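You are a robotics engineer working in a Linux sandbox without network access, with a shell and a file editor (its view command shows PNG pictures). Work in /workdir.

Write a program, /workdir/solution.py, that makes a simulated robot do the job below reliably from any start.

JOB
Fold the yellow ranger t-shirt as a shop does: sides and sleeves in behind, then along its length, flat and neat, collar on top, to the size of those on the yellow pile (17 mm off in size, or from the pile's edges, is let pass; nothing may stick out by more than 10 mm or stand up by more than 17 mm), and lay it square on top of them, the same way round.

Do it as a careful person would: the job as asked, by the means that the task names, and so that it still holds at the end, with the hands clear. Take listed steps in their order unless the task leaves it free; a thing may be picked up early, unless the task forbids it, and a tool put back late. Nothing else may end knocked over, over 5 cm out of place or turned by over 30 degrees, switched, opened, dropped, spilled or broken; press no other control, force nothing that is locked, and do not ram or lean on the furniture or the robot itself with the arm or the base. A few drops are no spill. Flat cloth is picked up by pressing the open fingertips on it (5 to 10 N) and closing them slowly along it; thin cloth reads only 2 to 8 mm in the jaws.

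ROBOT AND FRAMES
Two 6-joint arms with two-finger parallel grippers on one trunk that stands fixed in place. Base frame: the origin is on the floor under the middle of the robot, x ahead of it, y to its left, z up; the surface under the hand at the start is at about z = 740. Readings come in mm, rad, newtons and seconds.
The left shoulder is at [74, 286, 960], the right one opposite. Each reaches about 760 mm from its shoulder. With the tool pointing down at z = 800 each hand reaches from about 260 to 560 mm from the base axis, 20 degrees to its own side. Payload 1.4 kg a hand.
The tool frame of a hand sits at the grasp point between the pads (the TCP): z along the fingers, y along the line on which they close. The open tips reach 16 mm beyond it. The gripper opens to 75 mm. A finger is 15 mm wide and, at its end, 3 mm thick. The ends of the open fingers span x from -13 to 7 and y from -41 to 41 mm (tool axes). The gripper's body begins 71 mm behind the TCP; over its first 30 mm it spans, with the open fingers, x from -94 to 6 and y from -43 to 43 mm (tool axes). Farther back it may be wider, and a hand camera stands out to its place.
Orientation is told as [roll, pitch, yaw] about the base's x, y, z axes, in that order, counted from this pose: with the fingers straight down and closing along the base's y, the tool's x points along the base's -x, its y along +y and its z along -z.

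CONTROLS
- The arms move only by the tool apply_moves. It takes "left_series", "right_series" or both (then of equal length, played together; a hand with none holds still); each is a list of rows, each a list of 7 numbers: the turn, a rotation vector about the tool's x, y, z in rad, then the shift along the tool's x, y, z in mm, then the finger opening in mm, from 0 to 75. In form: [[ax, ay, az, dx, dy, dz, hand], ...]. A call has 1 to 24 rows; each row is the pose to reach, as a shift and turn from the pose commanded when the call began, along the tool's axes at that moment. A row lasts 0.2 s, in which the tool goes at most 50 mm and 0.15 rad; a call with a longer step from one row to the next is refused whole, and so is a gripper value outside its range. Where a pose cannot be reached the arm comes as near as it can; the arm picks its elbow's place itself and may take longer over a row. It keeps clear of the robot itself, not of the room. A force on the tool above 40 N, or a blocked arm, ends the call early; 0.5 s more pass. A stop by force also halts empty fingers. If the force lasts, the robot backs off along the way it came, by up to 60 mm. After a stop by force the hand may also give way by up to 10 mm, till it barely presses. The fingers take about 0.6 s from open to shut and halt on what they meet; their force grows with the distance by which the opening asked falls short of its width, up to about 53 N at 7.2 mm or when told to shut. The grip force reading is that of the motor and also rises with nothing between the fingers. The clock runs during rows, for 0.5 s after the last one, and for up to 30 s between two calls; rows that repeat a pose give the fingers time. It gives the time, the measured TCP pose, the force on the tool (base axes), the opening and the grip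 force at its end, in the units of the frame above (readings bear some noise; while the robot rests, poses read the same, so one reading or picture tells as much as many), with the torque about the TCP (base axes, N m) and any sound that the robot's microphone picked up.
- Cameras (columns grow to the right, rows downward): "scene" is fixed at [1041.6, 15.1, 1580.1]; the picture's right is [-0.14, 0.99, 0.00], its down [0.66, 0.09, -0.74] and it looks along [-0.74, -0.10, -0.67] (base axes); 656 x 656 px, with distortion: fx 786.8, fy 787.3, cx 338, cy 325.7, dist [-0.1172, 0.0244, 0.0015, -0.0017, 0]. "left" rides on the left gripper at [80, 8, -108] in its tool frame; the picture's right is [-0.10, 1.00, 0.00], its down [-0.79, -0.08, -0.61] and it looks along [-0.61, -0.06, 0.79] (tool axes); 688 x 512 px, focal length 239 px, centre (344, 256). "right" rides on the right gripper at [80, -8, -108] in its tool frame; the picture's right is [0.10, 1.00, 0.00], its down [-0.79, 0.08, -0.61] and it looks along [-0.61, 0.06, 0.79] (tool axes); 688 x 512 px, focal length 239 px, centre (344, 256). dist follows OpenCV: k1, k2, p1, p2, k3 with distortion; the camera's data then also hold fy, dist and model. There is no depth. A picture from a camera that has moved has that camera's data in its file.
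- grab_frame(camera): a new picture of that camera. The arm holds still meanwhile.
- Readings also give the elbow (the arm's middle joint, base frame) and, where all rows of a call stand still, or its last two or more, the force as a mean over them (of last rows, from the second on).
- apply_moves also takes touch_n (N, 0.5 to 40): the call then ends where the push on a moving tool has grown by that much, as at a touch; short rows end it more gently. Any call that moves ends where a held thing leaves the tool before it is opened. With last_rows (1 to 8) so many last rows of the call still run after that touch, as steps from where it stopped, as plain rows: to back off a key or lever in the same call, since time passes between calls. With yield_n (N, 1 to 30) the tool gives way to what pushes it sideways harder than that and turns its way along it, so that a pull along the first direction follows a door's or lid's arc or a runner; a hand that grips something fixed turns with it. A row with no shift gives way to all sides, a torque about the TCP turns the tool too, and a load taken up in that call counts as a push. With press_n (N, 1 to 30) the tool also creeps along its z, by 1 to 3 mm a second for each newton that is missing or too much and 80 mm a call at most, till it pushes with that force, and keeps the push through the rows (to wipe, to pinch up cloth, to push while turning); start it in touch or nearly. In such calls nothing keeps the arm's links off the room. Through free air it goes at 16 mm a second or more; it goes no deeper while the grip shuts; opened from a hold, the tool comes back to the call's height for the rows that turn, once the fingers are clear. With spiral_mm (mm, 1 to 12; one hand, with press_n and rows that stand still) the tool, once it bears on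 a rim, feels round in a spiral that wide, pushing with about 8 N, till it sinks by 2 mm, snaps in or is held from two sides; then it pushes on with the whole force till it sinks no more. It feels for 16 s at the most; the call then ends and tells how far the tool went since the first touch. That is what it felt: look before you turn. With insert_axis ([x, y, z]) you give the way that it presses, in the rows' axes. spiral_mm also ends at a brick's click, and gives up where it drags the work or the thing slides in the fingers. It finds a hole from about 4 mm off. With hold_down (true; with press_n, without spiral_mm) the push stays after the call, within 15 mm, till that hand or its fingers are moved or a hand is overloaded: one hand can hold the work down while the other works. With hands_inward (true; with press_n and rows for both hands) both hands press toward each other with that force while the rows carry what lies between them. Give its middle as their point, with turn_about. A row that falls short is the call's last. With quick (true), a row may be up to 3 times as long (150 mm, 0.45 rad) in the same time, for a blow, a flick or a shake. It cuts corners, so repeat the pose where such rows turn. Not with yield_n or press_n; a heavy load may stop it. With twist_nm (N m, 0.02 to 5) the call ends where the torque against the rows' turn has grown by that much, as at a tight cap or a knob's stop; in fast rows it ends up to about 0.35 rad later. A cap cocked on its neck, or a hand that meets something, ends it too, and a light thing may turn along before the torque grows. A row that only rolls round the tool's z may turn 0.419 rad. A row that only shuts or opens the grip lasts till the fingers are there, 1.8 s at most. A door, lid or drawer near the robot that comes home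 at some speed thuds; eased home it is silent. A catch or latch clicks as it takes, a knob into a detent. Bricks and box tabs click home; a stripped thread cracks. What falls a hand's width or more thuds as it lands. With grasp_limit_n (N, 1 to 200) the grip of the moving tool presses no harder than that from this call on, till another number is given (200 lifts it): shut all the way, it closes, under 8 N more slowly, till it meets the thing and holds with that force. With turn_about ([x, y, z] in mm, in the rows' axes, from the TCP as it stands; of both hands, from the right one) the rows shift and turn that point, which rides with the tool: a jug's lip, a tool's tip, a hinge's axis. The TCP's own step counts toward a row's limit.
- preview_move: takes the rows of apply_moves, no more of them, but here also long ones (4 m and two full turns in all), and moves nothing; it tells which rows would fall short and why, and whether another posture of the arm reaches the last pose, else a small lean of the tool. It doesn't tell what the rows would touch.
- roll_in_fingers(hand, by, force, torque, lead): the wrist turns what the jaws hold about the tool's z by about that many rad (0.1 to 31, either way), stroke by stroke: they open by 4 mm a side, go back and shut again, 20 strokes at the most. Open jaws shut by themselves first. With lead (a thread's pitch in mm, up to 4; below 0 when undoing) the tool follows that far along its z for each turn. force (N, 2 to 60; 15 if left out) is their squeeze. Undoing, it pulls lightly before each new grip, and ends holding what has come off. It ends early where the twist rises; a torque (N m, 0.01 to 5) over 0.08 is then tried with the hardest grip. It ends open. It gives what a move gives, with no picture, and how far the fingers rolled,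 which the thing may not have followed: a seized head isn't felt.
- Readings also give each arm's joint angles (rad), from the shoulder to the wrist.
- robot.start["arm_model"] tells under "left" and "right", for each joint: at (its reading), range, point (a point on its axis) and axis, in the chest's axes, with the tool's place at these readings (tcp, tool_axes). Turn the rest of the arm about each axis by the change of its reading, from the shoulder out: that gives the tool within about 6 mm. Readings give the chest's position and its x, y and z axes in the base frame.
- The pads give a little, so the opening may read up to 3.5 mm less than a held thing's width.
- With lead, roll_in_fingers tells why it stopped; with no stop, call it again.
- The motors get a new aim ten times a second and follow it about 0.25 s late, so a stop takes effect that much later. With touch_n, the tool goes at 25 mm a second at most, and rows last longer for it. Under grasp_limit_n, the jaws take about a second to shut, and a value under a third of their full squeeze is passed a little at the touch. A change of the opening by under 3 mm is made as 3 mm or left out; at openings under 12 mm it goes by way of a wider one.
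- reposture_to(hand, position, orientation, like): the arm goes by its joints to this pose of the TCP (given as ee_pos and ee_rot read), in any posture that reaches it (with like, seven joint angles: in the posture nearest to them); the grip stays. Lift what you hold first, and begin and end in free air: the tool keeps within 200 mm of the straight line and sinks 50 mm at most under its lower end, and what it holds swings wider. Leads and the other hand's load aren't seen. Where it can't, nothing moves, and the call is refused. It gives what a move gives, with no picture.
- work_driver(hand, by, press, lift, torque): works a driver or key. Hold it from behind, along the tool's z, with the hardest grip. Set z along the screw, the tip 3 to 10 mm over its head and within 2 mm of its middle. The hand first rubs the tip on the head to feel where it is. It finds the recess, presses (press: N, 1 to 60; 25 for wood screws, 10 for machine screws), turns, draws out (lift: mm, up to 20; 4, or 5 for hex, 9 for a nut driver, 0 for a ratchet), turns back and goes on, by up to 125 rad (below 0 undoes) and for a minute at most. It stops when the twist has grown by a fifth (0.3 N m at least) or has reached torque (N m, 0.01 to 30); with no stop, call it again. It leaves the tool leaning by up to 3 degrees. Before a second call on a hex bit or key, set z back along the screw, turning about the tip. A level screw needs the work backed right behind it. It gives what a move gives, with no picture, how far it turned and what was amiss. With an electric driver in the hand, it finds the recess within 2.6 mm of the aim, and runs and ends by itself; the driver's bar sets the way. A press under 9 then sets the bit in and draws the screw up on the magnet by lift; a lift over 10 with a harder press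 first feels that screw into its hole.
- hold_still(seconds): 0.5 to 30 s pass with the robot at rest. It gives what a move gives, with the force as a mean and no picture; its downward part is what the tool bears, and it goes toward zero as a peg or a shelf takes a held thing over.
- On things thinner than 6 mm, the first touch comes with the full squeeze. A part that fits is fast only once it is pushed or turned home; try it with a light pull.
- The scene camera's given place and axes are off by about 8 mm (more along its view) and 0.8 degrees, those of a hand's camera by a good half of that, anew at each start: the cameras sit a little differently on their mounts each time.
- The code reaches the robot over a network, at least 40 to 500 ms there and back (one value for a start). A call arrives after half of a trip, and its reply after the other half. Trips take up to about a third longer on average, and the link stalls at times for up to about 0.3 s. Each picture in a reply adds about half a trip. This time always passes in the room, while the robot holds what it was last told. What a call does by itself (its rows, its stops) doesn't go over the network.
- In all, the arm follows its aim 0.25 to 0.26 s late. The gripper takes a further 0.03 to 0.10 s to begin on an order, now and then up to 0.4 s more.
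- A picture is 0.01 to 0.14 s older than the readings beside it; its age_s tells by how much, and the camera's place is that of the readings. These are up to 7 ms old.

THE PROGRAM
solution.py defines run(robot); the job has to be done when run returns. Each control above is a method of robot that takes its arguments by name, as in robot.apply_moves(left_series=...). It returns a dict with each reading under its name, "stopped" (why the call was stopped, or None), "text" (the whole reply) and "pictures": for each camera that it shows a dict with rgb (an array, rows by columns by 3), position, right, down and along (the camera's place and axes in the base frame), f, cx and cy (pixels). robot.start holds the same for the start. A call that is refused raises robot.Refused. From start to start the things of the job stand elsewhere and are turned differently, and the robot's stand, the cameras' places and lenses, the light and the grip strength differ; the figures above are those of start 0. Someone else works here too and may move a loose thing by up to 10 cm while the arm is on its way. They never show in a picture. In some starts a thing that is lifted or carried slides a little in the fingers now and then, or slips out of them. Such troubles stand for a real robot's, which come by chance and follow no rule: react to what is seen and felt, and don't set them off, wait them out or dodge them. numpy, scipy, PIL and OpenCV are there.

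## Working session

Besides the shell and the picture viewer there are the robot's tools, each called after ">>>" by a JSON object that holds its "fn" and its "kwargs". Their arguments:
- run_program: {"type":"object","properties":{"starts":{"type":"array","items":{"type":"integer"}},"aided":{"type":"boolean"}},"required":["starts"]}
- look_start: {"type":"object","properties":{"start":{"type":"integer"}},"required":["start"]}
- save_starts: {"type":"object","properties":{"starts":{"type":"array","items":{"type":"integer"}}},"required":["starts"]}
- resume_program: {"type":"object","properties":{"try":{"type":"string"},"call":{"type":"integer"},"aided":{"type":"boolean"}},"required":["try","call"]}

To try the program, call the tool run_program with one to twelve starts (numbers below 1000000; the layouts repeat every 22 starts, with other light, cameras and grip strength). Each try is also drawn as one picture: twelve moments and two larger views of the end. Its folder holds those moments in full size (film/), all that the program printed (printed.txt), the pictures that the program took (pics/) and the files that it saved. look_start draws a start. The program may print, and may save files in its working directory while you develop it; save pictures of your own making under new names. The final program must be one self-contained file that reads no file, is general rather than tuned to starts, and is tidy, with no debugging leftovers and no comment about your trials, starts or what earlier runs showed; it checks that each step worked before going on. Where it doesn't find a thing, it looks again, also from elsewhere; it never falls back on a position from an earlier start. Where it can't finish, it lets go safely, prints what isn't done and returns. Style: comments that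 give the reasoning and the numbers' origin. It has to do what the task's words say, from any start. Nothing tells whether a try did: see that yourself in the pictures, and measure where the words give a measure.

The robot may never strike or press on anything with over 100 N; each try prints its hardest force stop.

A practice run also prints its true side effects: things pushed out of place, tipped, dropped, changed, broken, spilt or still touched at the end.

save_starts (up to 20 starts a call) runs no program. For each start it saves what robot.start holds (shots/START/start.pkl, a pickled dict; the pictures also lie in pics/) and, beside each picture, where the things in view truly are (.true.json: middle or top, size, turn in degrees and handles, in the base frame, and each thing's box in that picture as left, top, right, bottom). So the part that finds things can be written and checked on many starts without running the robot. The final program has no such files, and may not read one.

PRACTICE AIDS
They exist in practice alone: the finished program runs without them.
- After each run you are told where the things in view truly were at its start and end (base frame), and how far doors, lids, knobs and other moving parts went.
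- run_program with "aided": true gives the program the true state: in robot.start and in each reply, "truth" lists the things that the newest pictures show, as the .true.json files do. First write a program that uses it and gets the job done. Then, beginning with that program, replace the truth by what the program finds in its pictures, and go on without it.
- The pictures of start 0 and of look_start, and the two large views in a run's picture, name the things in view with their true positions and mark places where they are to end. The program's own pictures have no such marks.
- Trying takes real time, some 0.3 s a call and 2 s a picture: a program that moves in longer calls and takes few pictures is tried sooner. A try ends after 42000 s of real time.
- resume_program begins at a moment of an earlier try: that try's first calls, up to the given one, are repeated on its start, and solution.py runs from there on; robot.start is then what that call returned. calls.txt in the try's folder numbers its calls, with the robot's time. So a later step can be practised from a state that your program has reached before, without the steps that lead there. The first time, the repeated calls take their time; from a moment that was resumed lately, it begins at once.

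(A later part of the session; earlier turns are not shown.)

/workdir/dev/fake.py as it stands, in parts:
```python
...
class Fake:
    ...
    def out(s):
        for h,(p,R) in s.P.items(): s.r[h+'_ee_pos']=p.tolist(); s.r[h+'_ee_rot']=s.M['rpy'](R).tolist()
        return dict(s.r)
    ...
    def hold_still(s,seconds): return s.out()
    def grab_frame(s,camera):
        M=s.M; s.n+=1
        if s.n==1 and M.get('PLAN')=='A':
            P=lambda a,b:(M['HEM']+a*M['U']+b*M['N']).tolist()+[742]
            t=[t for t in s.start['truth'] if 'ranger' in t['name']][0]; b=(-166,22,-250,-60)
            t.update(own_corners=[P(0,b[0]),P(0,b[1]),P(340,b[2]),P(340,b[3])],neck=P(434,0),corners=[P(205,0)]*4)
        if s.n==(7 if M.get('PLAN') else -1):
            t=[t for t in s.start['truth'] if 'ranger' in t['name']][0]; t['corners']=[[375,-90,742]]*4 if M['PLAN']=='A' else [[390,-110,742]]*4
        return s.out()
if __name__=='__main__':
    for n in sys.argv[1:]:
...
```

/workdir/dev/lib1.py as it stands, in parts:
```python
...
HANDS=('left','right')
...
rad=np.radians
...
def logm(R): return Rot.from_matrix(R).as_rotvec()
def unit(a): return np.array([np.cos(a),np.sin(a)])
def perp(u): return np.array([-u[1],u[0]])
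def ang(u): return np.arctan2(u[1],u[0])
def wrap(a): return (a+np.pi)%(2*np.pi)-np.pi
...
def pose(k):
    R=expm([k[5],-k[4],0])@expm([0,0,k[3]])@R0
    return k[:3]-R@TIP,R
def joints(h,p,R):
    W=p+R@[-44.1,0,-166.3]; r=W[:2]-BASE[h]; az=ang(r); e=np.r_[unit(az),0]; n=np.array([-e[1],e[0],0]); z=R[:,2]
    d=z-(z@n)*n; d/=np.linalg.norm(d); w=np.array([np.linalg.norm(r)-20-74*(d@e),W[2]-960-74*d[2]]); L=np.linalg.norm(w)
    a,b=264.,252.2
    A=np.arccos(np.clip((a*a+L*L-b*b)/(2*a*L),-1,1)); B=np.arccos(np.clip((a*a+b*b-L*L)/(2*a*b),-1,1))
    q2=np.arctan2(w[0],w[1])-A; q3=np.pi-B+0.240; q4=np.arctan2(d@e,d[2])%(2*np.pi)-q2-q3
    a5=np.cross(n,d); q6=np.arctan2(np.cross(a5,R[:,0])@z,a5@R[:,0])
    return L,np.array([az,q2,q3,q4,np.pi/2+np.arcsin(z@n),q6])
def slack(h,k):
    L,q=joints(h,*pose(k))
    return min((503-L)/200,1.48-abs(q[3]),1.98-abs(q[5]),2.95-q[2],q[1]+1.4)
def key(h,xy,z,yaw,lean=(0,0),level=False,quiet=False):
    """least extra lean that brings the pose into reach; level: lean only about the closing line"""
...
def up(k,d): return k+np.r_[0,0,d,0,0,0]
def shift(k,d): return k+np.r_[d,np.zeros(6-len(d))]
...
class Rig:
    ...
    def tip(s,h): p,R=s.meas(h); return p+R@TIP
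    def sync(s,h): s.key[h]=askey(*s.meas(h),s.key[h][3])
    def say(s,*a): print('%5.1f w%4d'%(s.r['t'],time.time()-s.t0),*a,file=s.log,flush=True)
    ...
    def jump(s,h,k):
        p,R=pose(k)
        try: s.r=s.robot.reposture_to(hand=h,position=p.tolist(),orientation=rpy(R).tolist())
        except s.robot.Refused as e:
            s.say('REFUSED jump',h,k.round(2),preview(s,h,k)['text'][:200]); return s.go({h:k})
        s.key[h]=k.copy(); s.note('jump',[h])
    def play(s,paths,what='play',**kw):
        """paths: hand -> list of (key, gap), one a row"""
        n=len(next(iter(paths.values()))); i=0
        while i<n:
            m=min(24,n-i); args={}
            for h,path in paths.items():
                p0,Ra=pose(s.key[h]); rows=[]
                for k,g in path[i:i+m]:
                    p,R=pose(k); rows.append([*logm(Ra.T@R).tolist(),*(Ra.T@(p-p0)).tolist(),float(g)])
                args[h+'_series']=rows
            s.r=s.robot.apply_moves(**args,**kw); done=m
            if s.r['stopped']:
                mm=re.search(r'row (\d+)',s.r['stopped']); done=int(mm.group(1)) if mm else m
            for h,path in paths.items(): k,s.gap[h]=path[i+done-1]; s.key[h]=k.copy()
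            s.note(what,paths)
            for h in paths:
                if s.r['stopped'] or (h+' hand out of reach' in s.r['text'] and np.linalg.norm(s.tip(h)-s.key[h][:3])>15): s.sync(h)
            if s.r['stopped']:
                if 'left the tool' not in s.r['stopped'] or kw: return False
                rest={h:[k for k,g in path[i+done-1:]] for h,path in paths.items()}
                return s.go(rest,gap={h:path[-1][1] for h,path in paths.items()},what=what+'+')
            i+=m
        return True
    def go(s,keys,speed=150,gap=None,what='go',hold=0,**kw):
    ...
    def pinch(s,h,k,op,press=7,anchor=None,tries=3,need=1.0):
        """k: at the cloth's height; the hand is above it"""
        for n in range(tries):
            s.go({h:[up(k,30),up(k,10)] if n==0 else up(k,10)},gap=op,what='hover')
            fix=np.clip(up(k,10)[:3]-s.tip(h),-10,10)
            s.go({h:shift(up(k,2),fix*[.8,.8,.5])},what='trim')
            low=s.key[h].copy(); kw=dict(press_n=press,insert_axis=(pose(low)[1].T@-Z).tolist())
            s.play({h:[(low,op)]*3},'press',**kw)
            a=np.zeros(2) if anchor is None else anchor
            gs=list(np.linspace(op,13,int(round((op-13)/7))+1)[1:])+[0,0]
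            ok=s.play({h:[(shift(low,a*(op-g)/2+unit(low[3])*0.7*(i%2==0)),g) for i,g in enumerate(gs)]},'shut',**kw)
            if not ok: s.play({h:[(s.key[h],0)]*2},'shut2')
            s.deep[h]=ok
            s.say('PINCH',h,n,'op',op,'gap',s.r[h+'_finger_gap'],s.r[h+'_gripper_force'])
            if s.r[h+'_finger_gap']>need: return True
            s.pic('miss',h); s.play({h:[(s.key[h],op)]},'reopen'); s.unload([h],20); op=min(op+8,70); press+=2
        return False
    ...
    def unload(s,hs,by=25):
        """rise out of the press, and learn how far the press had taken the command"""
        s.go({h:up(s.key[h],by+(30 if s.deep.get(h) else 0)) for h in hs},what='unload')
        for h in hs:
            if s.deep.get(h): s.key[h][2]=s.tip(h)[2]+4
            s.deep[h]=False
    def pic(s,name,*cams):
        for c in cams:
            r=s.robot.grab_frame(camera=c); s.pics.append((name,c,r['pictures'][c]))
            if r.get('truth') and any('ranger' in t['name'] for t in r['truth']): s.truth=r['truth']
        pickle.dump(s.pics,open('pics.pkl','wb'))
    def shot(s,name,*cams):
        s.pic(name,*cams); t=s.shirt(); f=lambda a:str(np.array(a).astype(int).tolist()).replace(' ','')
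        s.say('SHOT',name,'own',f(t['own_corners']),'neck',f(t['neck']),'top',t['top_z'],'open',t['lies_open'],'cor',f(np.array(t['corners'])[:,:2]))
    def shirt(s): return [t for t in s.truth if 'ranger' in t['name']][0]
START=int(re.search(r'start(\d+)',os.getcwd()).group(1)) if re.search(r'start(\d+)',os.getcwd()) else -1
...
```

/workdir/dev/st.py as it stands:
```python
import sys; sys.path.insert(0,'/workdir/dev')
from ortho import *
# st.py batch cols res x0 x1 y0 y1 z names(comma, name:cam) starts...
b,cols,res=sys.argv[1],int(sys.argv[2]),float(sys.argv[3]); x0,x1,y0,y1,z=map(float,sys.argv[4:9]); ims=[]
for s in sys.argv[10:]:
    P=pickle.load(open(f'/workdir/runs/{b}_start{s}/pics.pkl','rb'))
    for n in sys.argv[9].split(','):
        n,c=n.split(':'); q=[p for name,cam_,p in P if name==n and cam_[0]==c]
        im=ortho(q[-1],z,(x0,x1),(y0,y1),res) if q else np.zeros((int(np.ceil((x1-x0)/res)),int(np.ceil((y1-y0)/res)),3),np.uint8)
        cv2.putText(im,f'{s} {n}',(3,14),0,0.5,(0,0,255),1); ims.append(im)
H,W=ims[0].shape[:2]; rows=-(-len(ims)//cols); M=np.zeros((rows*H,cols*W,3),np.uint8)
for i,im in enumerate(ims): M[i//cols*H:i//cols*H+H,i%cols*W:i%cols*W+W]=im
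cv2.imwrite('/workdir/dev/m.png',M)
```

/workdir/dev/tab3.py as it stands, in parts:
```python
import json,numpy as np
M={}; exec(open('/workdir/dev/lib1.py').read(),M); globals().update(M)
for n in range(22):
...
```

View /workdir/dev/m.png

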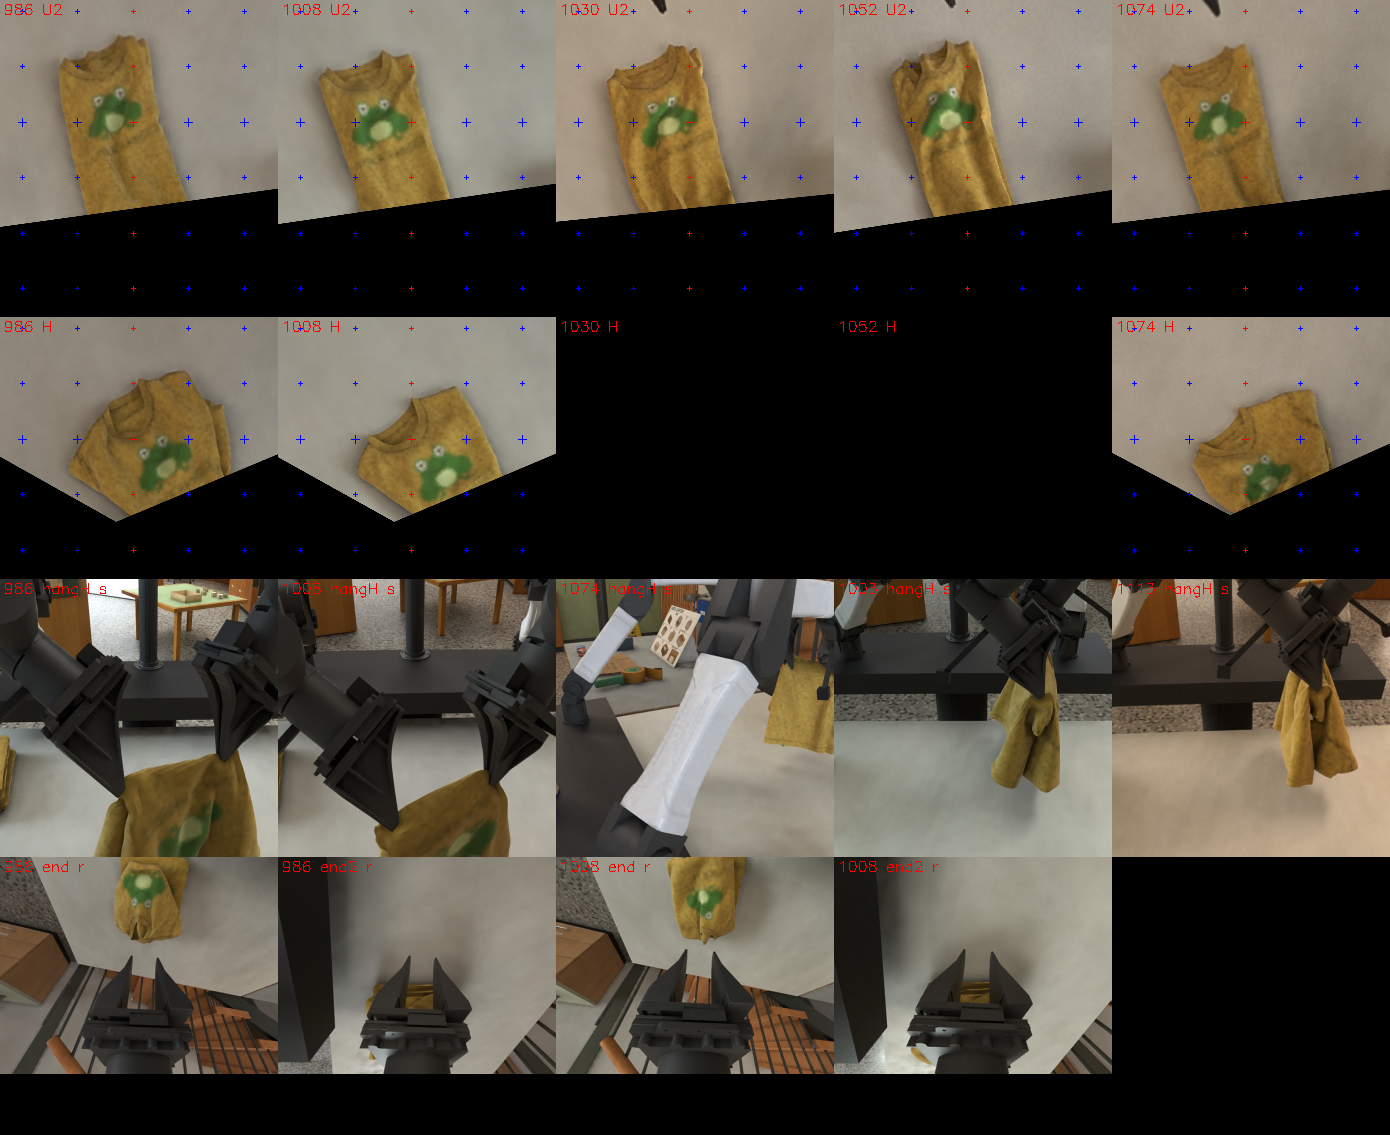

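```bash
cd /workdir; ls runs | grep 011; sed -n 18,71p dev/exp3.py; python3 dev/st.py 011 6 2 150 680 -260 340 748 S:r,B:r,H:r 453 475 497 519 541 563 585 607
```

```text
011_start453
011_start475
011_start497
011_start519
011_start541
011_start563
011_start585
011_start607
011_start629
011_start651
    for h,k in keys.items():
        if not rig.pinch(h,k,op,**kw): raise Exception('pinch '+h)
def pair(mid,th,half,z,lean=0):
    u=unit(th); ln=-perp(u)*lean
    return {'left':key('left',mid+u*half,z,th,ln),'right':key('right',mid-u*half,z,th,ln)}
def path(steps): return {h:[s[h] for s in steps] for h in steps[0]}
TH=rad(67); HEM=np.array([385.,-60]); U=unit(TH); N=perp(U)
def probe(rig):
    rig.jump('left',key('left',(350,450),950,0))
    for yaw,lean in((0,0),(15,0),(-15,0),(15,-15),(0,-15),(0,-25),(67,0),(157,0)):
        o=[]
        for y in(-100,-50,0,50,100,150,200):
            rig.jump('right',key('right',(330,y),830,rad(yaw)))
            for z in(720,760):
                lo,hi=150,310
                while hi-lo>6:
                    x=(lo+hi)/2
                    if 'every row is in reach' in preview(rig,'right',np.r_[x,y,z,rad(yaw),unit(rad(yaw))*rad(lean)])['text']: hi=x
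                    else: lo=x
                o.append(int(hi))
        rig.say('PROBE',yaw,lean,'z720',o[::2],'z760',o[1::2])
def main(rig,robot):
    if V==0: return probe(rig)
    hem,u=frame(rig); v=perp(u); th=ang(u)
    P=lambda a,b:hem+a*u+b*v
    a0,a1=(40,380); op={2:42,3:56,6:42}.get(V,48)
    rig.jump('left',key('left',(350,330),950,0))
    keys={'right':key('right',P(a0,95),ZT,th,level=True),'left':key('left',P(a1,95),ZT,th,level=True)}
    half=(a1-a0)/2; am=(a0+a1)/2; mid=P(am,95)
    take(rig,keys,op); rig.pic('pinchS','right','left'); rig.unload(HANDS)
    kd={2:0.7,3:1.0,7:0.7}.get(V,0.85); L=351-op/2; end=HEM+U*am-N*(95-op/2); hang=end+N*(kd*L+20)
    rig.go(path([pair(mid,th,half,ZT+50),pair(mid-v*15,th+(TH-th)*.2,half,ZT+170),pair((mid+hang)/2,th+(TH-th)*.6,half,ZT+300),pair(hang,TH,half,ZT+L+25)]),speed=170)
    rig.shot('hang','scene')
    rig.go(path([pair(hang+(end+N*20-hang)*s,TH,half,ZT+(L+15)*(1-s)+10*s) for s in (.05,.25,.5,.75,1)]+[pair(end,TH,half,ZT+4)]),speed=220 if V in(4,8) else 140)
    rig.pic('laid','right','left')
    release(rig,HANDS,-N,sweep=0 if V in(5,9) else 22); look(rig,'S')
    # second side
    t=rig.shirt(); oc=np.array(t['own_corners'])[:,:2]; c=oc[np.argmax(oc[:2]@N)]; tipc=oc[2+np.argmax(oc[2:]@N)]
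    d=np.array(t['neck'][:2])-c; th=ang(d)+np.arctan2(166,434); u=unit(th); v=perp(u); hem=c-v*166
    rig.say('frame',hem.round(),np.degrees(th).round(1),'sleeve',((tipc-hem)@u).round(),((tipc-hem)@v).round())
    if abs(wrap(th-TH))>0.4 or np.linalg.norm(hem-HEM)>90: raise Exception('S failed')
    op=36; ins=27; anch=V%2
    sl=tipc-hem; sa,sb=sl@u,sl@v
    pts={'right':(22,166-ins),'left':(sa-30,sb-17-ins-3)}
    keys={h:key(h,P(a,b+op/2),ZT,th,level=True) for h,(a,b) in pts.items()}
    take(rig,keys,op,anchor=-v if anch else None)
    rig.pic('pinchB','right','left'); rig.unload(HANDS,15)
    steps=[]; arc={3:.8,4:.8,5:.45,6:.45}.get(V,.6)
    for s in np.linspace(0.2,1,8):
        st={}
        for h,(a,b) in pts.items():
            r=b-95; st[h]=key(h,P(a,95+r*np.cos(np.pi*s)),ZT+9*s+(arc*r+8)*np.sin(np.pi*s),th)
        steps.append(st)
    rig.go(path(steps),speed=120); release(rig,HANDS,-v); look(rig,'B')Traceback (most recent call last):
  File "/workdir/dev/st.py", line 6, in <module>
    P=pickle.load(open(f'/workdir/runs/{b}_start{s}/pics.pkl','rb'))
                  ~~~~^^^^^^^^^^^^^^^^^^^^^^^^^^^^^^^^^^^^^^^^^^^^^
FileNotFoundError: [Errno 2] No such file or directory: '/workdir/runs/011_start453/pics.pkl'
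```

View /workdir/dev/m.png

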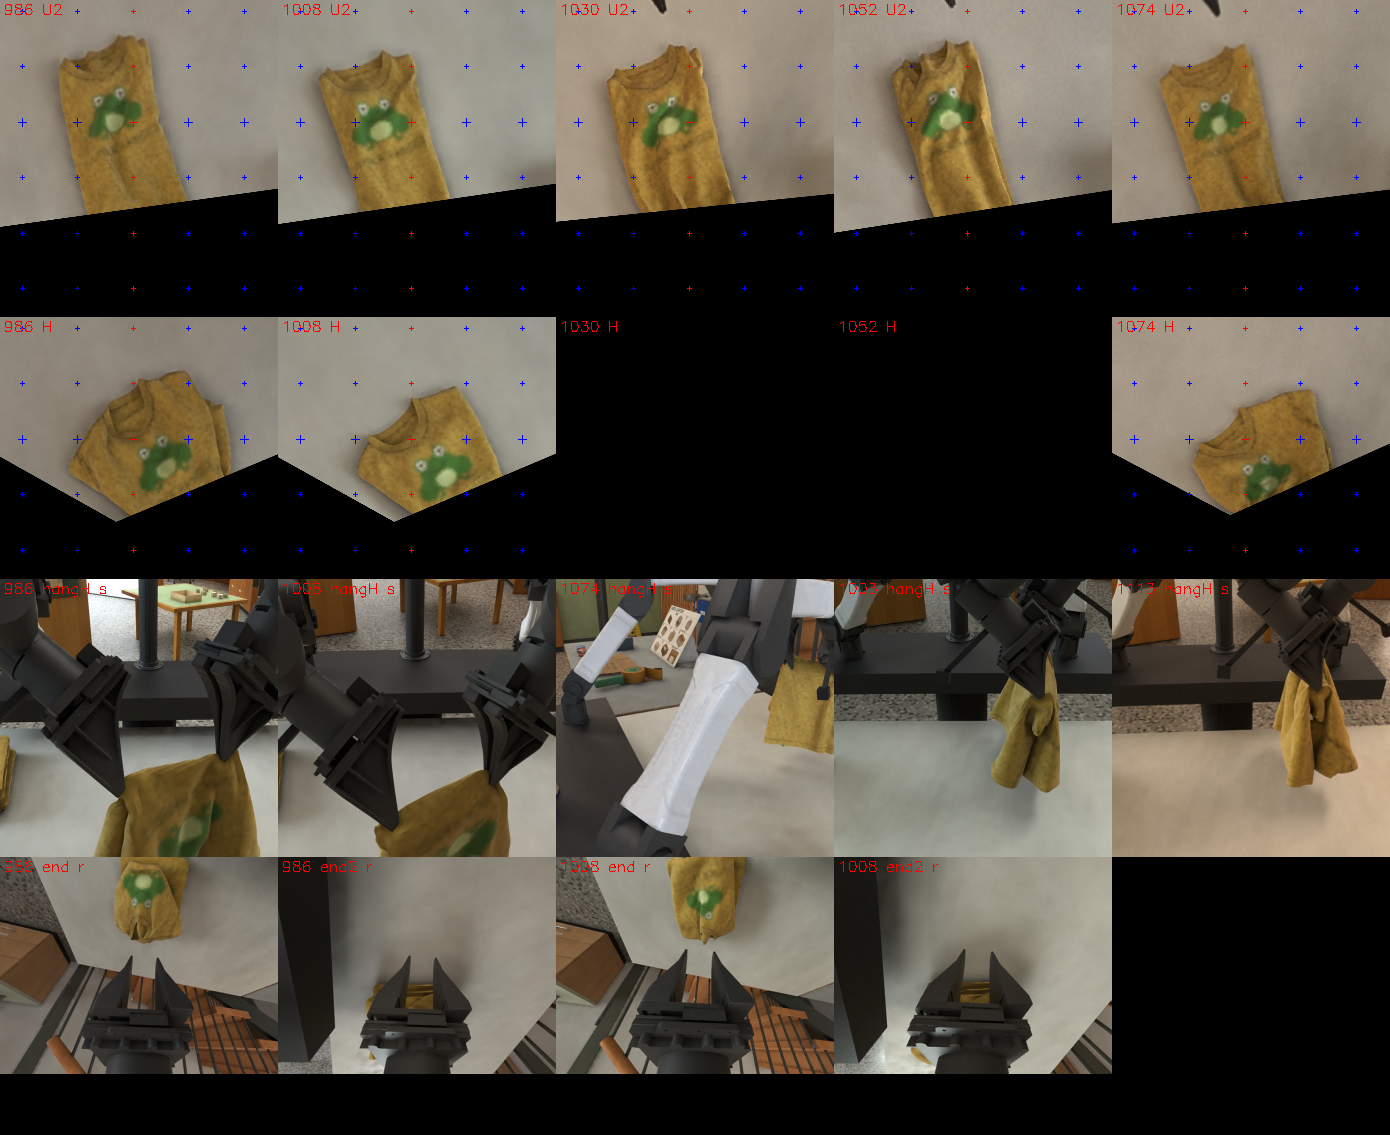

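```bash
cd /workdir; python3 dev/st.py 011 6 2.2 200 760 -200 420 748 S:r,B:r,H:r 475 497 519 541 563 585 607 629
```

```text
(no output)
```

View /workdir/dev/m.png

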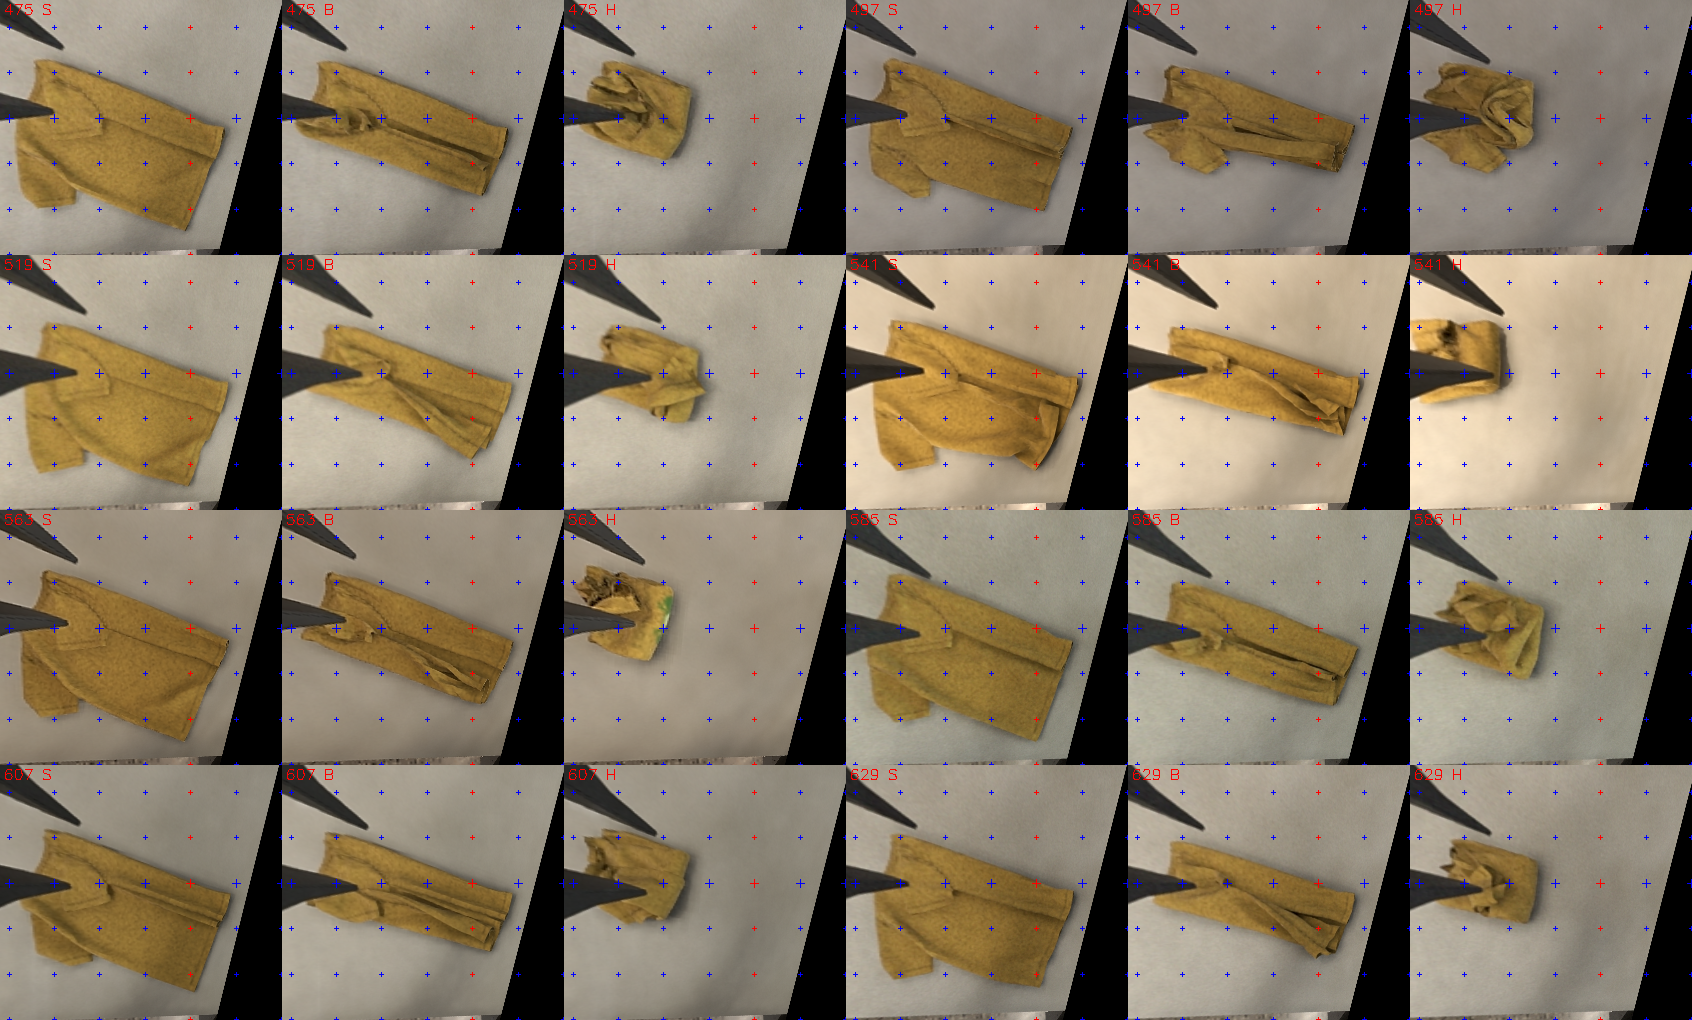

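```bash
cd /workdir; grep -h -B3 -A2 "force" runs/014_start981/log.txt runs/014_start1003/log.txt | cut -c1-210; grep -h -A5 "packet" runs/014_start1025/log.txt runs/014_start1008/log.txt | cut -c1-170; which gcc cc clang g++ tcc
```

```text
 91.1 w1607 jump | r 381,-105,828 e 5,0,5 r 0,-1,-1 F 2,0,3 g 27.9 0N  
 92.1 w1608 go | r 379,-106,774 e 3,0,4 r 0,-1,-1 F 0,1,2 g 54.9 0N  
 93.2 w1610 down | r 377,-105,764 e 1,0,12 r 0,0,0 F -2,-2,6 g 54.6 0N  
 94.8 w1622 go | r 386,-76,765 e 10,-25,10 r 1,-2,2 F 0,0,1 g 54.9 0N stopped in row 4 (right hand): the force on the tool passed its limit  
 94.8 w1626 SHOT under own [[291,72,746],[452,55,742],[393,72,752],[322,72,746]] neck [364,131,742] top 787.0 open 0.35 cor [[293,-105],[462,-95],[481,111],[268,107]]
 97.4 w1679 shut | r 379,-66,753 e 3,4,9 r -1,-1,0 F -2,0,4 g 4.3 56N  
--
111.9 w2017 jump | r 392,-118,831 e 5,0,5 r 0,-1,-2 F 1,0,3 g 28.2 0N  
113.7 w2018 go | r 390,-119,776 e 2,-1,3 r 0,0,-1 F -2,0,2 g 55.4 0N  
114.9 w2020 down | r 389,-118,769 e 2,0,13 r -1,0,0 F -5,-2,7 g 55.1 0N  
116.4 w2028 go | r 396,-106,770 e 8,-44,13 r 0,-1,3 F 1,0,0 g 55.4 0N stopped in row 4 (right hand): the force on the tool passed its limit  
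116.4 w2029 SHOT under own [[231,47,742],[495,26,742],[466,55,741],[295,74,741]] neck [349,134,742] top 785.0 open 0.41 cor [[452,-116],[520,68],[305,135],[273,-101]]
116.4 w2030 Traceback (most recent call last):
 93.5 w1688 packet [-36. 177. 236.   0.] [ -59. -140.   44.  -12.]
 95.2 w1689 jump | r 422,-117,830 e 5,-1,6 r 0,-1,-1 F -3,0,2 g 27.9 0N  
 96.2 w1690 go | r 421,-117,778 e 4,-2,6 r 0,-1,-1 F 1,0,2 g 54.9 0N  
 97.2 w1691 down | r 419,-117,766 e 2,-2,12 r 0,0,-1 F -2,-1,6 g 54.9 0N  
 98.7 w1709 go | r 421,-62,767 e 5,-1,11 r -1,-1,-1 F -3,-4,5 g 54.9 0N  
 98.7 w1713 SHOT under own [[407,-23,742],[488,40,742],[361,78,757],[431,113,741]] neck [428,128,743] top 798.0 open 0.24 cor [[436,-99],[513,100],[328,150],[374,-60]]
--
 92.1 w1668 packet [-14. 204. 162. -25.] [-82. -91. 137.  68.]
 93.8 w1670 jump | r 365,-118,827 e 4,-1,2 r 0,-1,0 F 1,-2,3 g 27.7 0N  
 95.0 w1671 go | r 359,-120,772 e -2,-2,-1 r 1,0,0 F -1,-1,5 g 54.7 0N  
 96.1 w1672 down | r 359,-120,755 e -2,-3,0 r 1,0,0 F 0,1,3 g 54.7 0N  
 97.8 w1688 go | r 417,-84,753 e -5,-2,-5 r 1,1,0 F -2,-2,-4 g 54.7 0N  
 97.8 w1693 SHOT under own [[488,46,746],[533,-68,750],[527,-2,741],[519,-22,741]] neck [550,26,742] top 779.0 open 0.31 cor [[418,-185],[613,-87],[462,90],[338,-59]]which: no gcc in (/usr/local/sbin:/usr/local/bin:/usr/sbin:/usr/bin:/sbin:/bin)
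which: no cc in (/usr/local/sbin:/usr/local/bin:/usr/sbin:/usr/bin:/sbin:/bin)
which: no clang in (/usr/local/sbin:/usr/local/bin:/usr/sbin:/usr/bin:/sbin:/bin)
which: no g++ in (/usr/local/sbin:/usr/local/bin:/usr/sbin:/usr/bin:/sbin:/bin)
which: no tcc in (/usr/local/sbin:/usr/local/bin:/usr/sbin:/usr/bin:/sbin:/bin)
```

```bash
cd /workdir; python3 - <<'E'
s=open('dev/lib1.py').read()
s=s.replace('''        n=len(next(iter(paths.values()))); i=0
''','''        n=len(next(iter(paths.values()))); i=0
        if any(np.linalg.norm(pose(p[0][0])[0]-pose(s.key[h])[0])>45 or np.linalg.norm(logm(pose(p[0][0])[1].T@pose(s.key[h])[1]))>0.14 for h,p in paths.items()): s.go({h:p[0][0] for h,p in paths.items()},what='catchup')
''')
s=s.replace("if s.r[h+'_finger_gap']>need: return True","if s.r[h+'_finger_gap']>12: s.sync(h); s.deep[h]=False; s.play({h:[(s.key[h],0)]*2},'shut3')\n            if s.r[h+'_finger_gap']>need: return True")
s=s.replace("    deep={}\n",'''    deep={}
    def feel(s,keys,load=4,by=20,gap=None):
        """keys at the expected touch; sink past it and come back to a light load"""
        s.go({h:up(k,10) for h,k in keys.items()},gap=gap,what='near')
        s.go({h:up(k,-by) for h,k in keys.items()},speed=45,what='feel')
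        dz={h:s.tip(h)[2]-k[2] for h,k in keys.items()}
        s.go({h:up(k,dz[h]-load) for h,k in keys.items()},what='ease')
        return {h:d-load for h,d in dz.items()}
''')
open('dev/lib1.py','w').write(s)
E
cat > dev/exp6.py <<'E'
V=START//22-52
ZT=743
def pick(*a): return a[V%len(a)]
def frame(rig):
    t=rig.shirt(); oc=np.array(t['own_corners'])[:,:2]; hem=(oc[0]+oc[1])/2; u=np.array(t['neck'][:2])-hem; u/=np.linalg.norm(u)
    return hem,u
def look(rig,name,c,yaw,h='right'):
    o='left' if h=='right' else 'right'
    rig.jump(o,key(o,(300,420 if o=='left' else -420),1000,rad(-30 if o=='left' else 30))); rig.jump(h,key(h,c-unit(yaw)*40,1070,yaw)); rig.shot(name,h)
def release(rig,hs,d,op=28,sweep=22,rise=5):
    """the finger on the side of d opens; then the other one strokes the stub over"""
    P={}
    for h in hs:
        dd=d[h] if isinstance(d,dict) else d
        k=rig.key[h]; y=pose(k)[1][:,1]; y=y*np.sign(y[:2]@dd); y[2]=max(y[2],0)
        a=shift(k,y*op/2); P[h]=[(shift(k,y*op/4),op/2),(a,op),(a,op),(shift(a,np.r_[dd*sweep/2,rise]),op),(shift(a,np.r_[dd*sweep,rise*2]),op),(shift(a,np.r_[dd*sweep,40]),op),(shift(a,np.r_[dd*sweep*.5,80]),op)]
    rig.play(P,'release')
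def take(rig,keys,op,anchor=None,**kw):
    for h,k in keys.items(): rig.jump(h,key(h,k[:2],k[2]+60,k[3],k[4:]))
    for h,k in keys.items():
        if not rig.pinch(h,k,op,anchor=anchor[h] if isinstance(anchor,dict) else anchor,**kw): raise Exception('pinch '+h)
def pair(mid,th,half,z,level=False):
    u=unit(th)
    return {'right':key('right',mid-u*half,z,th,level=level),'left':key('left',mid+u*half,z,th,level=level)}
def path(steps): return {h:[s[h] for s in steps] for h in steps[0]}
def stripframe(rig,th):
    t=rig.shirt(); cor=np.array(t['corners'])[:,:2]; c=cor.mean(0); o=np.argsort(cor@unit(th)); d=cor[o[2:]].mean(0)-cor[o[:2]].mean(0); th+=wrap(ang(d)-th); u=unit(th)
    hem=c+u*((np.array(t['neck'][:2])-c)@u-434); rig.say('strip',hem.round(),round(np.degrees(th)),((cor[o]-hem)@u).round(),((cor[o]-hem)@perp(u)).round()); return hem,th
TH=rad(80); U=unit(TH); N=perp(U); HEM=np.array([480.,40])-215*U
a0,a1=40,380; half=(a1-a0)/2; am=(a0+a1)/2
def main(rig,robot):
    hem,u=frame(rig); v=perp(u); th=ang(u); op=46
    P=lambda a,b:hem+a*u+b*v
    rig.jump('left',key('left',(350,330),950,0))
    # S
    mid=P(am,95); take(rig,pair(mid,th,half,ZT,True),op); rig.unload(HANDS,15)
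    D=pick(380,380,400); H=pick(335,315,300,335); end=HEM+U*am-N*(95-op/2); hang=end+N*D
    rig.go(path([pair(mid-v*10,th,half,ZT+50),pair(mid-v*40,th+(TH-th)*.15,half,ZT+180),pair((mid+hang)/2-v*25,th+(TH-th)*.55,half,ZT+310),pair(hang,TH,half,ZT+365)]),speed=170,hold=2)
    rig.shot('hang','scene')
    rig.go(path([pair(hang+(end+N*15-hang)*s,TH,half,ZT+(H-10)*(1-s)+10) for s in (.1,.25,.5,.75,1)]+[pair(end,TH,half,ZT+3)]),speed=150)
    release(rig,HANDS,-N,sweep=12); look(rig,'S',HEM+U*215+N*60,TH-np.pi/2)
    # B
    t=rig.shirt(); oc=np.array(t['own_corners'])[:,:2]; c=oc[np.argmax(oc[:2]@N)]; tipc=oc[2+np.argmax(oc[2:]@N)]
    d=np.array(t['neck'][:2])-c; th=ang(d)+np.arctan2(166,434); u=unit(th); v=perp(u); hem=c-v*166
    sl=tipc-hem; sa,sb=sl@u,sl@v; rig.say('frame',hem.round(),np.degrees(th).round(1),'sleeve',round(sa),round(sb))
    if abs(wrap(th-TH))>0.4 or np.linalg.norm(hem-HEM)>90: raise Exception('S failed')
    op=pick(40,48); ins=op-10
    pts={'right':(pick(25,25,45),166-ins),'left':(sa-10,sb-8-ins)}; yaws={'right':th,'left':th}
    take(rig,{h:key(h,P(a,b+op/2),ZT,yaws[h],level=True) for h,(a,b) in pts.items()},op,anchor=-v)
    rig.pic('pinchB','right','left'); rig.unload(HANDS,10)
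    steps=[]; arc=pick(.6,.6,.8,.8,.45,.45); lam=rad(pick(0,20,20,0))
    for s in np.linspace(0.2,1,8):
        st={}
        for h,(a,b) in pts.items():
            r=b-95; st[h]=key(h,P(a,95+r*np.cos(np.pi*s)+4*s),ZT+(4 if h=='right' else 9)*s+(arc*r+8)*np.sin(np.pi*s),yaws[h],v*lam*s*(h=='right'))
        steps.append(st)
    rig.go(path(steps),speed=120); release(rig,HANDS,-v,sweep=pick(22,22,35)); look(rig,'B',P(215,0),TH-np.pi/2)
    # R
    hem,th=stripframe(rig,th); u=unit(th); v=perp(u); TH3=rad(190); C3=np.array([455.,-35]); c=P(215,0)
    def ends(s,z,level=False):
        t=th+(TH3-th)*s; cc=c+(C3-c)*s; u=unit(t)
        return {'left':key('left',cc+u*(160+4*min(s*4,1)),z['left'],t-np.pi),'right':key('right',cc-u*(185+4*min(s*4,1)),z['right'],th-np.pi/2+(TH3-th)*s*.7)}
    z={'left':ZT+6,'right':ZT+2}; k=ends(0,z)
    for h in k: rig.jump(h,up(k[h],60))
    dz=rig.feel(k,load=pick(8,12),gap={'left':pick(13,13,50),'right':13}); z={h:z[h]+dz[h] for h in z}
    rig.go(path([ends(s,z) for s in np.linspace(.1,1,10)]),speed=120)
    rig.go({h:up(rig.key[h],70) for h in HANDS}); look(rig,'R',C3,rad(100))
    # H
    hem,th=stripframe(rig,TH3); u=unit(th); v=perp(u); f=th-np.pi; op=pick(56,56,46,66); ai=442-op; bh=pick(68,68,76); lam=rad(33)
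    def two(a,z,level=False): return {'left':key('left',P(a,-bh),z,f-np.pi/2,v*lam,level),'right':key('right',P(a,bh),z,f+np.pi/2,-v*lam,level)}
    take(rig,two(ai+op/2,ZT+1,True),op,anchor=-u); rig.shot('heldH','left','right'); rig.unload(HANDS,10)
    h=pick(50,75,110,75); ae=430-ai+4
    rig.go(path([two(ai-10,ZT+h*.6),two(ai-60,ZT+h),two(210,ZT+h)]),speed=120); rig.shot('halfH','scene','left')
    rig.go(path([two(ae+70,ZT+h),two(ae+15,ZT+h*.5+8),two(ae,ZT+14)]),speed=120)
    release(rig,HANDS,-u,sweep=30,op=32); look(rig,'H',P(110,0),rad(100))
    # T
    pile=max([t for t in robot.start['truth']+rig.truth if 'folded' in t['name']],key=lambda t:t['centre'][2],default={'centre':[450,-385,792],'yaw':-91}); pc=np.array(pile['centre'][:2]); pth=rad(pile['yaw']+90); pu=unit(pth)
    cor=np.array(rig.shirt()['corners'])[:,:2]; o=np.argsort(cor@unit(f)); f=f+wrap(ang(cor[o[2:]].mean(0)-cor[o[:2]].mean(0))-f); u=unit(f); v=perp(u); nose=cor[o[:2]].mean(0)
    rig.say('packet',nose.round(),round(np.degrees(f)),((cor[o]-nose)@u).round(),((cor[o]-nose)@v).round())
    mode=pick('n90','side','n45','side','hang','third'); dep=35; g=60; lam=rad(45); rig.say('strip mode',mode)
    side=mode in('side','third'); ga,gb=((115 if mode=='side' else 75),-92) if side else (0,0); inn=np.pi/2*side
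    edge=nose+u*ga+v*gb; w=unit(f+inn); yaw=f+inn-np.pi/2; c=np.r_[np.cos(lam)*w,np.sin(lam)]
    K=lambda low,z,g:key('right',low+c[:2]*g/2,z+c[2]*g/2,yaw,w*lam)
    rig.jump('right',K(edge-w*22,ZT+60,g)); z=ZT+rig.feel({'right':K(edge-w*22,ZT,g)},load=3,by=25,gap=g)['right']
    rig.go({'right':K(edge+w*dep,z,g)},speed=80,what='scoop'); rig.shot('under','right')
    rig.play({'right':[(K(edge+w*dep,z+(g-x)*.1,x),x) for x in (50,40,30,18,0,0)]},'shut'); rig.say('PINCH right 0 op',g,'gap',rig.r['right_finger_gap'])
    G=np.array([ga,gb])+unit(inn)*dep; p0=edge+w*dep; p1=pc+pu*(G[0]-114)+perp(pu)*G[1]
    tr=np.array([112,0])-G; off=ang(tr); ell=165
    def at(Q,hd,z,l=lam): return key('right',Q-unit(hd+off)*ell,z,hd+inn-np.pi/2,unit(hd+inn)*l)
    if mode=='hang':
        b=pc+pu*130
        rig.go({'right':[key('right',p0,ZT+60,yaw,w*rad(40)),key('right',p0+w*40,ZT+170,yaw,w*rad(20)),key('right',p0+w*80,ZT+275,yaw)]+[key('right',p0+w*80+(b-p0-w*80)*s,ZT+275,yaw+(pth-f)*s) for s in (.25,.5,.75,1)]},speed=200); rig.shot('over','right','scene')
        rig.go({'right':[key('right',b+(p1+pu*15-b)*s,802+180*(1-s)+22*s,pth-np.pi/2,pu*lam*s) for s in (.05,.25,.5,.75,1)]+[key('right',p1,802+12,pth-np.pi/2,pu*lam)]},speed=120)
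    else:
        Q0=p0+unit(f+off)*ell; Q1=p1+unit(pth+off)*ell; Qb=Q1+unit(pth+off)*20
        Qa={'n90':(Q0+Qb)/2,'n45':Qb+unit(pth+rad(50))*230}.get(mode,Q1+unit(pth+off)*300)
        h1=ang(Q0-Qa)-off; h2=ang(Qa-Qb)-off; lift=802+pick(45,45,45,70,0,55); ks=[at(Q0,f,ZT+25)]
        ks+=[at(Q0,f+(h1-f)*s,ZT+25+20*s) for s in (.25,.5,.75,1)]+[at((Q0+Qa)/2,h1,ZT+70),at(Qa,h1,lift)]+[at(Qa,h1+(h2-h1)*s,lift) for s in (.5,1)]+[at(Qa+(Qb-Qa)*.3,h2,lift)]
        rig.go({'right':ks},speed=120); rig.shot('over','right','scene')
        ks=[at(Qa+(Qb-Qa)*.6,h2,lift),at(Qb,h2,802+35)]+[at(Qb,h2+(pth-h2)*s,802+30) for s in (.25,.5,.75,1)]+[at(Q1,pth,802+12)]
        rig.go({'right':ks},speed=120)
    rig.shot('down','right')
    k=rig.key['right']; w=unit(pth+inn); c=pose(k)[1][:,1]; c=c*np.sign(c[2])
    rig.play({'right':[(shift(k,c*6),22),(shift(k,c*14),38),(shift(k,c*14),38)]+[(shift(k,c*14+np.r_[-w*d,z]),38) for d,z in ((20,0),(45,3),(65,10),(70,50),(60,90))]},'open')
    rig.jump('right',key('right',pc-pu*50,1060,pth)); rig.shot('end','right')
    rig.jump('right',key('right',pc+perp(pu)*200,850,pth-np.pi/2,perp(pu)*rad(10))); rig.shot('end2','right')
E
python3 - <<'E'
s=open('/workdir/dev/fake.py').read()
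i=s.index("    def grab_frame"); j=s.index("if __name__")
s=s[:i]+'''    def grab_frame(s,camera):
        M=s.M; import inspect; name=inspect.stack()[1].frame.f_locals.get('name'); t=[t for t in s.start['truth'] if 'ranger' in t['name']][0]
        def put(hem,th,L=434):
            u=M['unit'](th); P=lambda a,b:(hem+a*u+b*M['perp'](u)).tolist()+[742]
            t.update(own_corners=[P(0,166),P(0,-22),P(340,258),P(340,60)],neck=P(434,0),corners=[P(0,95),P(0,-95),P(L,95),P(L,-95)])
        if name=='S': put(M['HEM'],M['TH'])
        if name=='R': put(np.array([455.,-35])-215*M['unit'](3.316),3.316)
        if name=='H': put(np.array([455.,-35]),0.175,225)
        return s.out()
'''+s[j:]
open('/workdir/dev/fake.py','w').write(s)
E
cat dev/lib1.py dev/exp6.py > solution.py; python3 dev/fake.py 1157 1179 1201 1223 1245 1267
```

```text
-- 1157
UNREACHABLE left [ 205.33  255.98 1108.      1.4     0.      0.  ] -0.11
t 122 ['TH slack left -0.11']
-- 1179
UNREACHABLE left [ 205.33  255.98 1108.      1.4     0.      0.  ] -0.11
t 123 ['TH slack left -0.11']
-- 1201
UNREACHABLE left [ 185.64  259.45 1108.      1.4     0.      0.  ] -0.25
t 126 ['TH slack left -0.25', 'TH slack left -0.14']
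-- 1223
UNREACHABLE left [ 205.33  255.98 1108.      1.4     0.      0.  ] -0.11
t 124 ['TH slack left -0.11']
-- 1245
UNREACHABLE left [ 205.33  255.98 1108.      1.4     0.      0.  ] -0.11
t 120 ['TH slack left -0.11']
-- 1267
UNREACHABLE left [ 185.64  259.45 1108.      1.4     0.      0.  ] -0.25
UNREACHABLE right [ 7.1215e+02 -1.3761e+02  8.1300e+02  1.0500e+00 -6.8000e-01  3.9000e-01] -0.03
UNREACHABLE right [ 7.4556e+02 -2.0242e+02  8.5700e+02  1.0500e+00 -6.8000e-01  3.9000e-01] -0.21
t 123 ['TH slack left -0.25', 'TH slack left -0.14', 'ATH slack right -0.19']
```

```bash
cd /workdir; python3 - <<'E'
exec(open('dev/lib1.py').read())
for xy,yaw in (((205,256),80),((185,259),80),((210,205),80),((210,205),70),((190,205),70),((230,230),75)):
    k=key('left',xy,1108,rad(yaw),quiet=True); L,q=joints('left',*pose(k)); print(xy,yaw,np.degrees(k[4:]).round(),round(L),q.round(2),round(slack('left',k),2))
for xy,yaw in (((146,-80),80),((130,-130),80),((150,-130),80)):
    k=key('right',xy,1108,rad(yaw),quiet=True); L,q=joints('right',*pose(k)); print(xy,yaw,np.degrees(k[4:]).round(),round(L),q.round(2),round(slack('right',k),2))
import pickle; print({k:v for k,v in pickle.load(open('shots/0/start.pkl','rb'))['arm_model']['left'].items()})
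E
```

```text
(205, 256) 80 [ 36. -11.] 355 [ 0.59 -0.78  1.87  1.6   1.07 -0.92] -0.12
(185, 259) 80 [29. -9.] 372 [ 0.57 -0.72  1.77  1.74  1.17 -0.9 ] -0.26
(210, 205) 80 [ 30. -19.] 349 [ 0.05 -0.77  1.9   1.48  1.23 -1.45] 0.0
(210, 205) 70 [ 30. -19.] 354 [ 0.03 -0.74  1.87  1.47  1.24 -1.29] 0.01
(190, 205) 70 [ 32. -24.] 345 [ 0.25 -0.82  1.92  1.55  1.05 -1.11] -0.07
(230, 230) 75 [ 32. -13.] 361 [ 0.12 -0.69  1.83  1.46  1.3  -1.27] 0.02
(146, -80) 80 [ 9. 24.] 421 [ 1.24 -0.26  1.47  1.47  1.55 -0.16] 0.01
(130, -130) 80 [12. 30.] 393 [ 1.26 -0.52  1.65  1.45  1.53 -0.15] 0.03
(150, -130) 80 [14. 27.] 399 [ 1.18 -0.47  1.62  1.47  1.52 -0.23] 0.01
{'at': [0.7854, 0.32987, 0.0, 1.54846, 1.28247, 1.58336, 0.77999], 'range': [[-2.58309, 3.01942], [-1.53589, 2.05949], [0.0, 0.0], [0.03491, 3.05433], [-1.53589, 1.53589], [0.03491, 3.10669], [-2.05949, 2.05949]], 'point': [[60.0, 300.0, -40.9], [74.1, 285.8, 0.0], [74.1, 285.8, 0.0], [134.6, 225.4, 249.8], [312.5, 47.4, 232.8], [339.5, 20.5, 158.0], [311.4, 49.2, 123.5]], 'axis': [[0.0, 0.0, -1.0], [0.7072, 0.707, 0.0], [0.0, 0.0, 0.0], [0.7072, 0.707, 0.0], [0.7072, 0.707, 0.0], [0.7069, -0.707, -0.0192], [0.0047, -0.0224, 0.9997]], 'slides': [False, False, False, False, False, False, False], 'tcp': [266.8, 52.4, -7.2], 'tool_axes': [[-1.0, 0.0055, 0.0049], [0.0056, 0.9997, 0.0224], [-0.0047, 0.0224, -0.9997]]}
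```

```bash
cd /workdir; sed -i 's/HEM=np.array(\[480.,40\])/HEM=np.array([490.,5])/; s/D=pick(380,380,400)/D=pick(380,370,390)/; s/else 75),-92/else 90),-92/; s/Q1+unit(pth+off)\*300/Q1+unit(pth+off)*280/' dev/exp6.py; cat dev/lib1.py dev/exp6.py > solution.py; python3 dev/fake.py 1157 1179 1201 1267
```

```text
-- 1157
t 122 []
-- 1179
t 122 []
-- 1201
UNREACHABLE left [ 205.48  222.71 1108.      1.4     0.      0.  ] -0.04
t 126 []
-- 1267
UNREACHABLE left [ 205.48  222.71 1108.      1.4     0.      0.  ] -0.04
t 120 []
```

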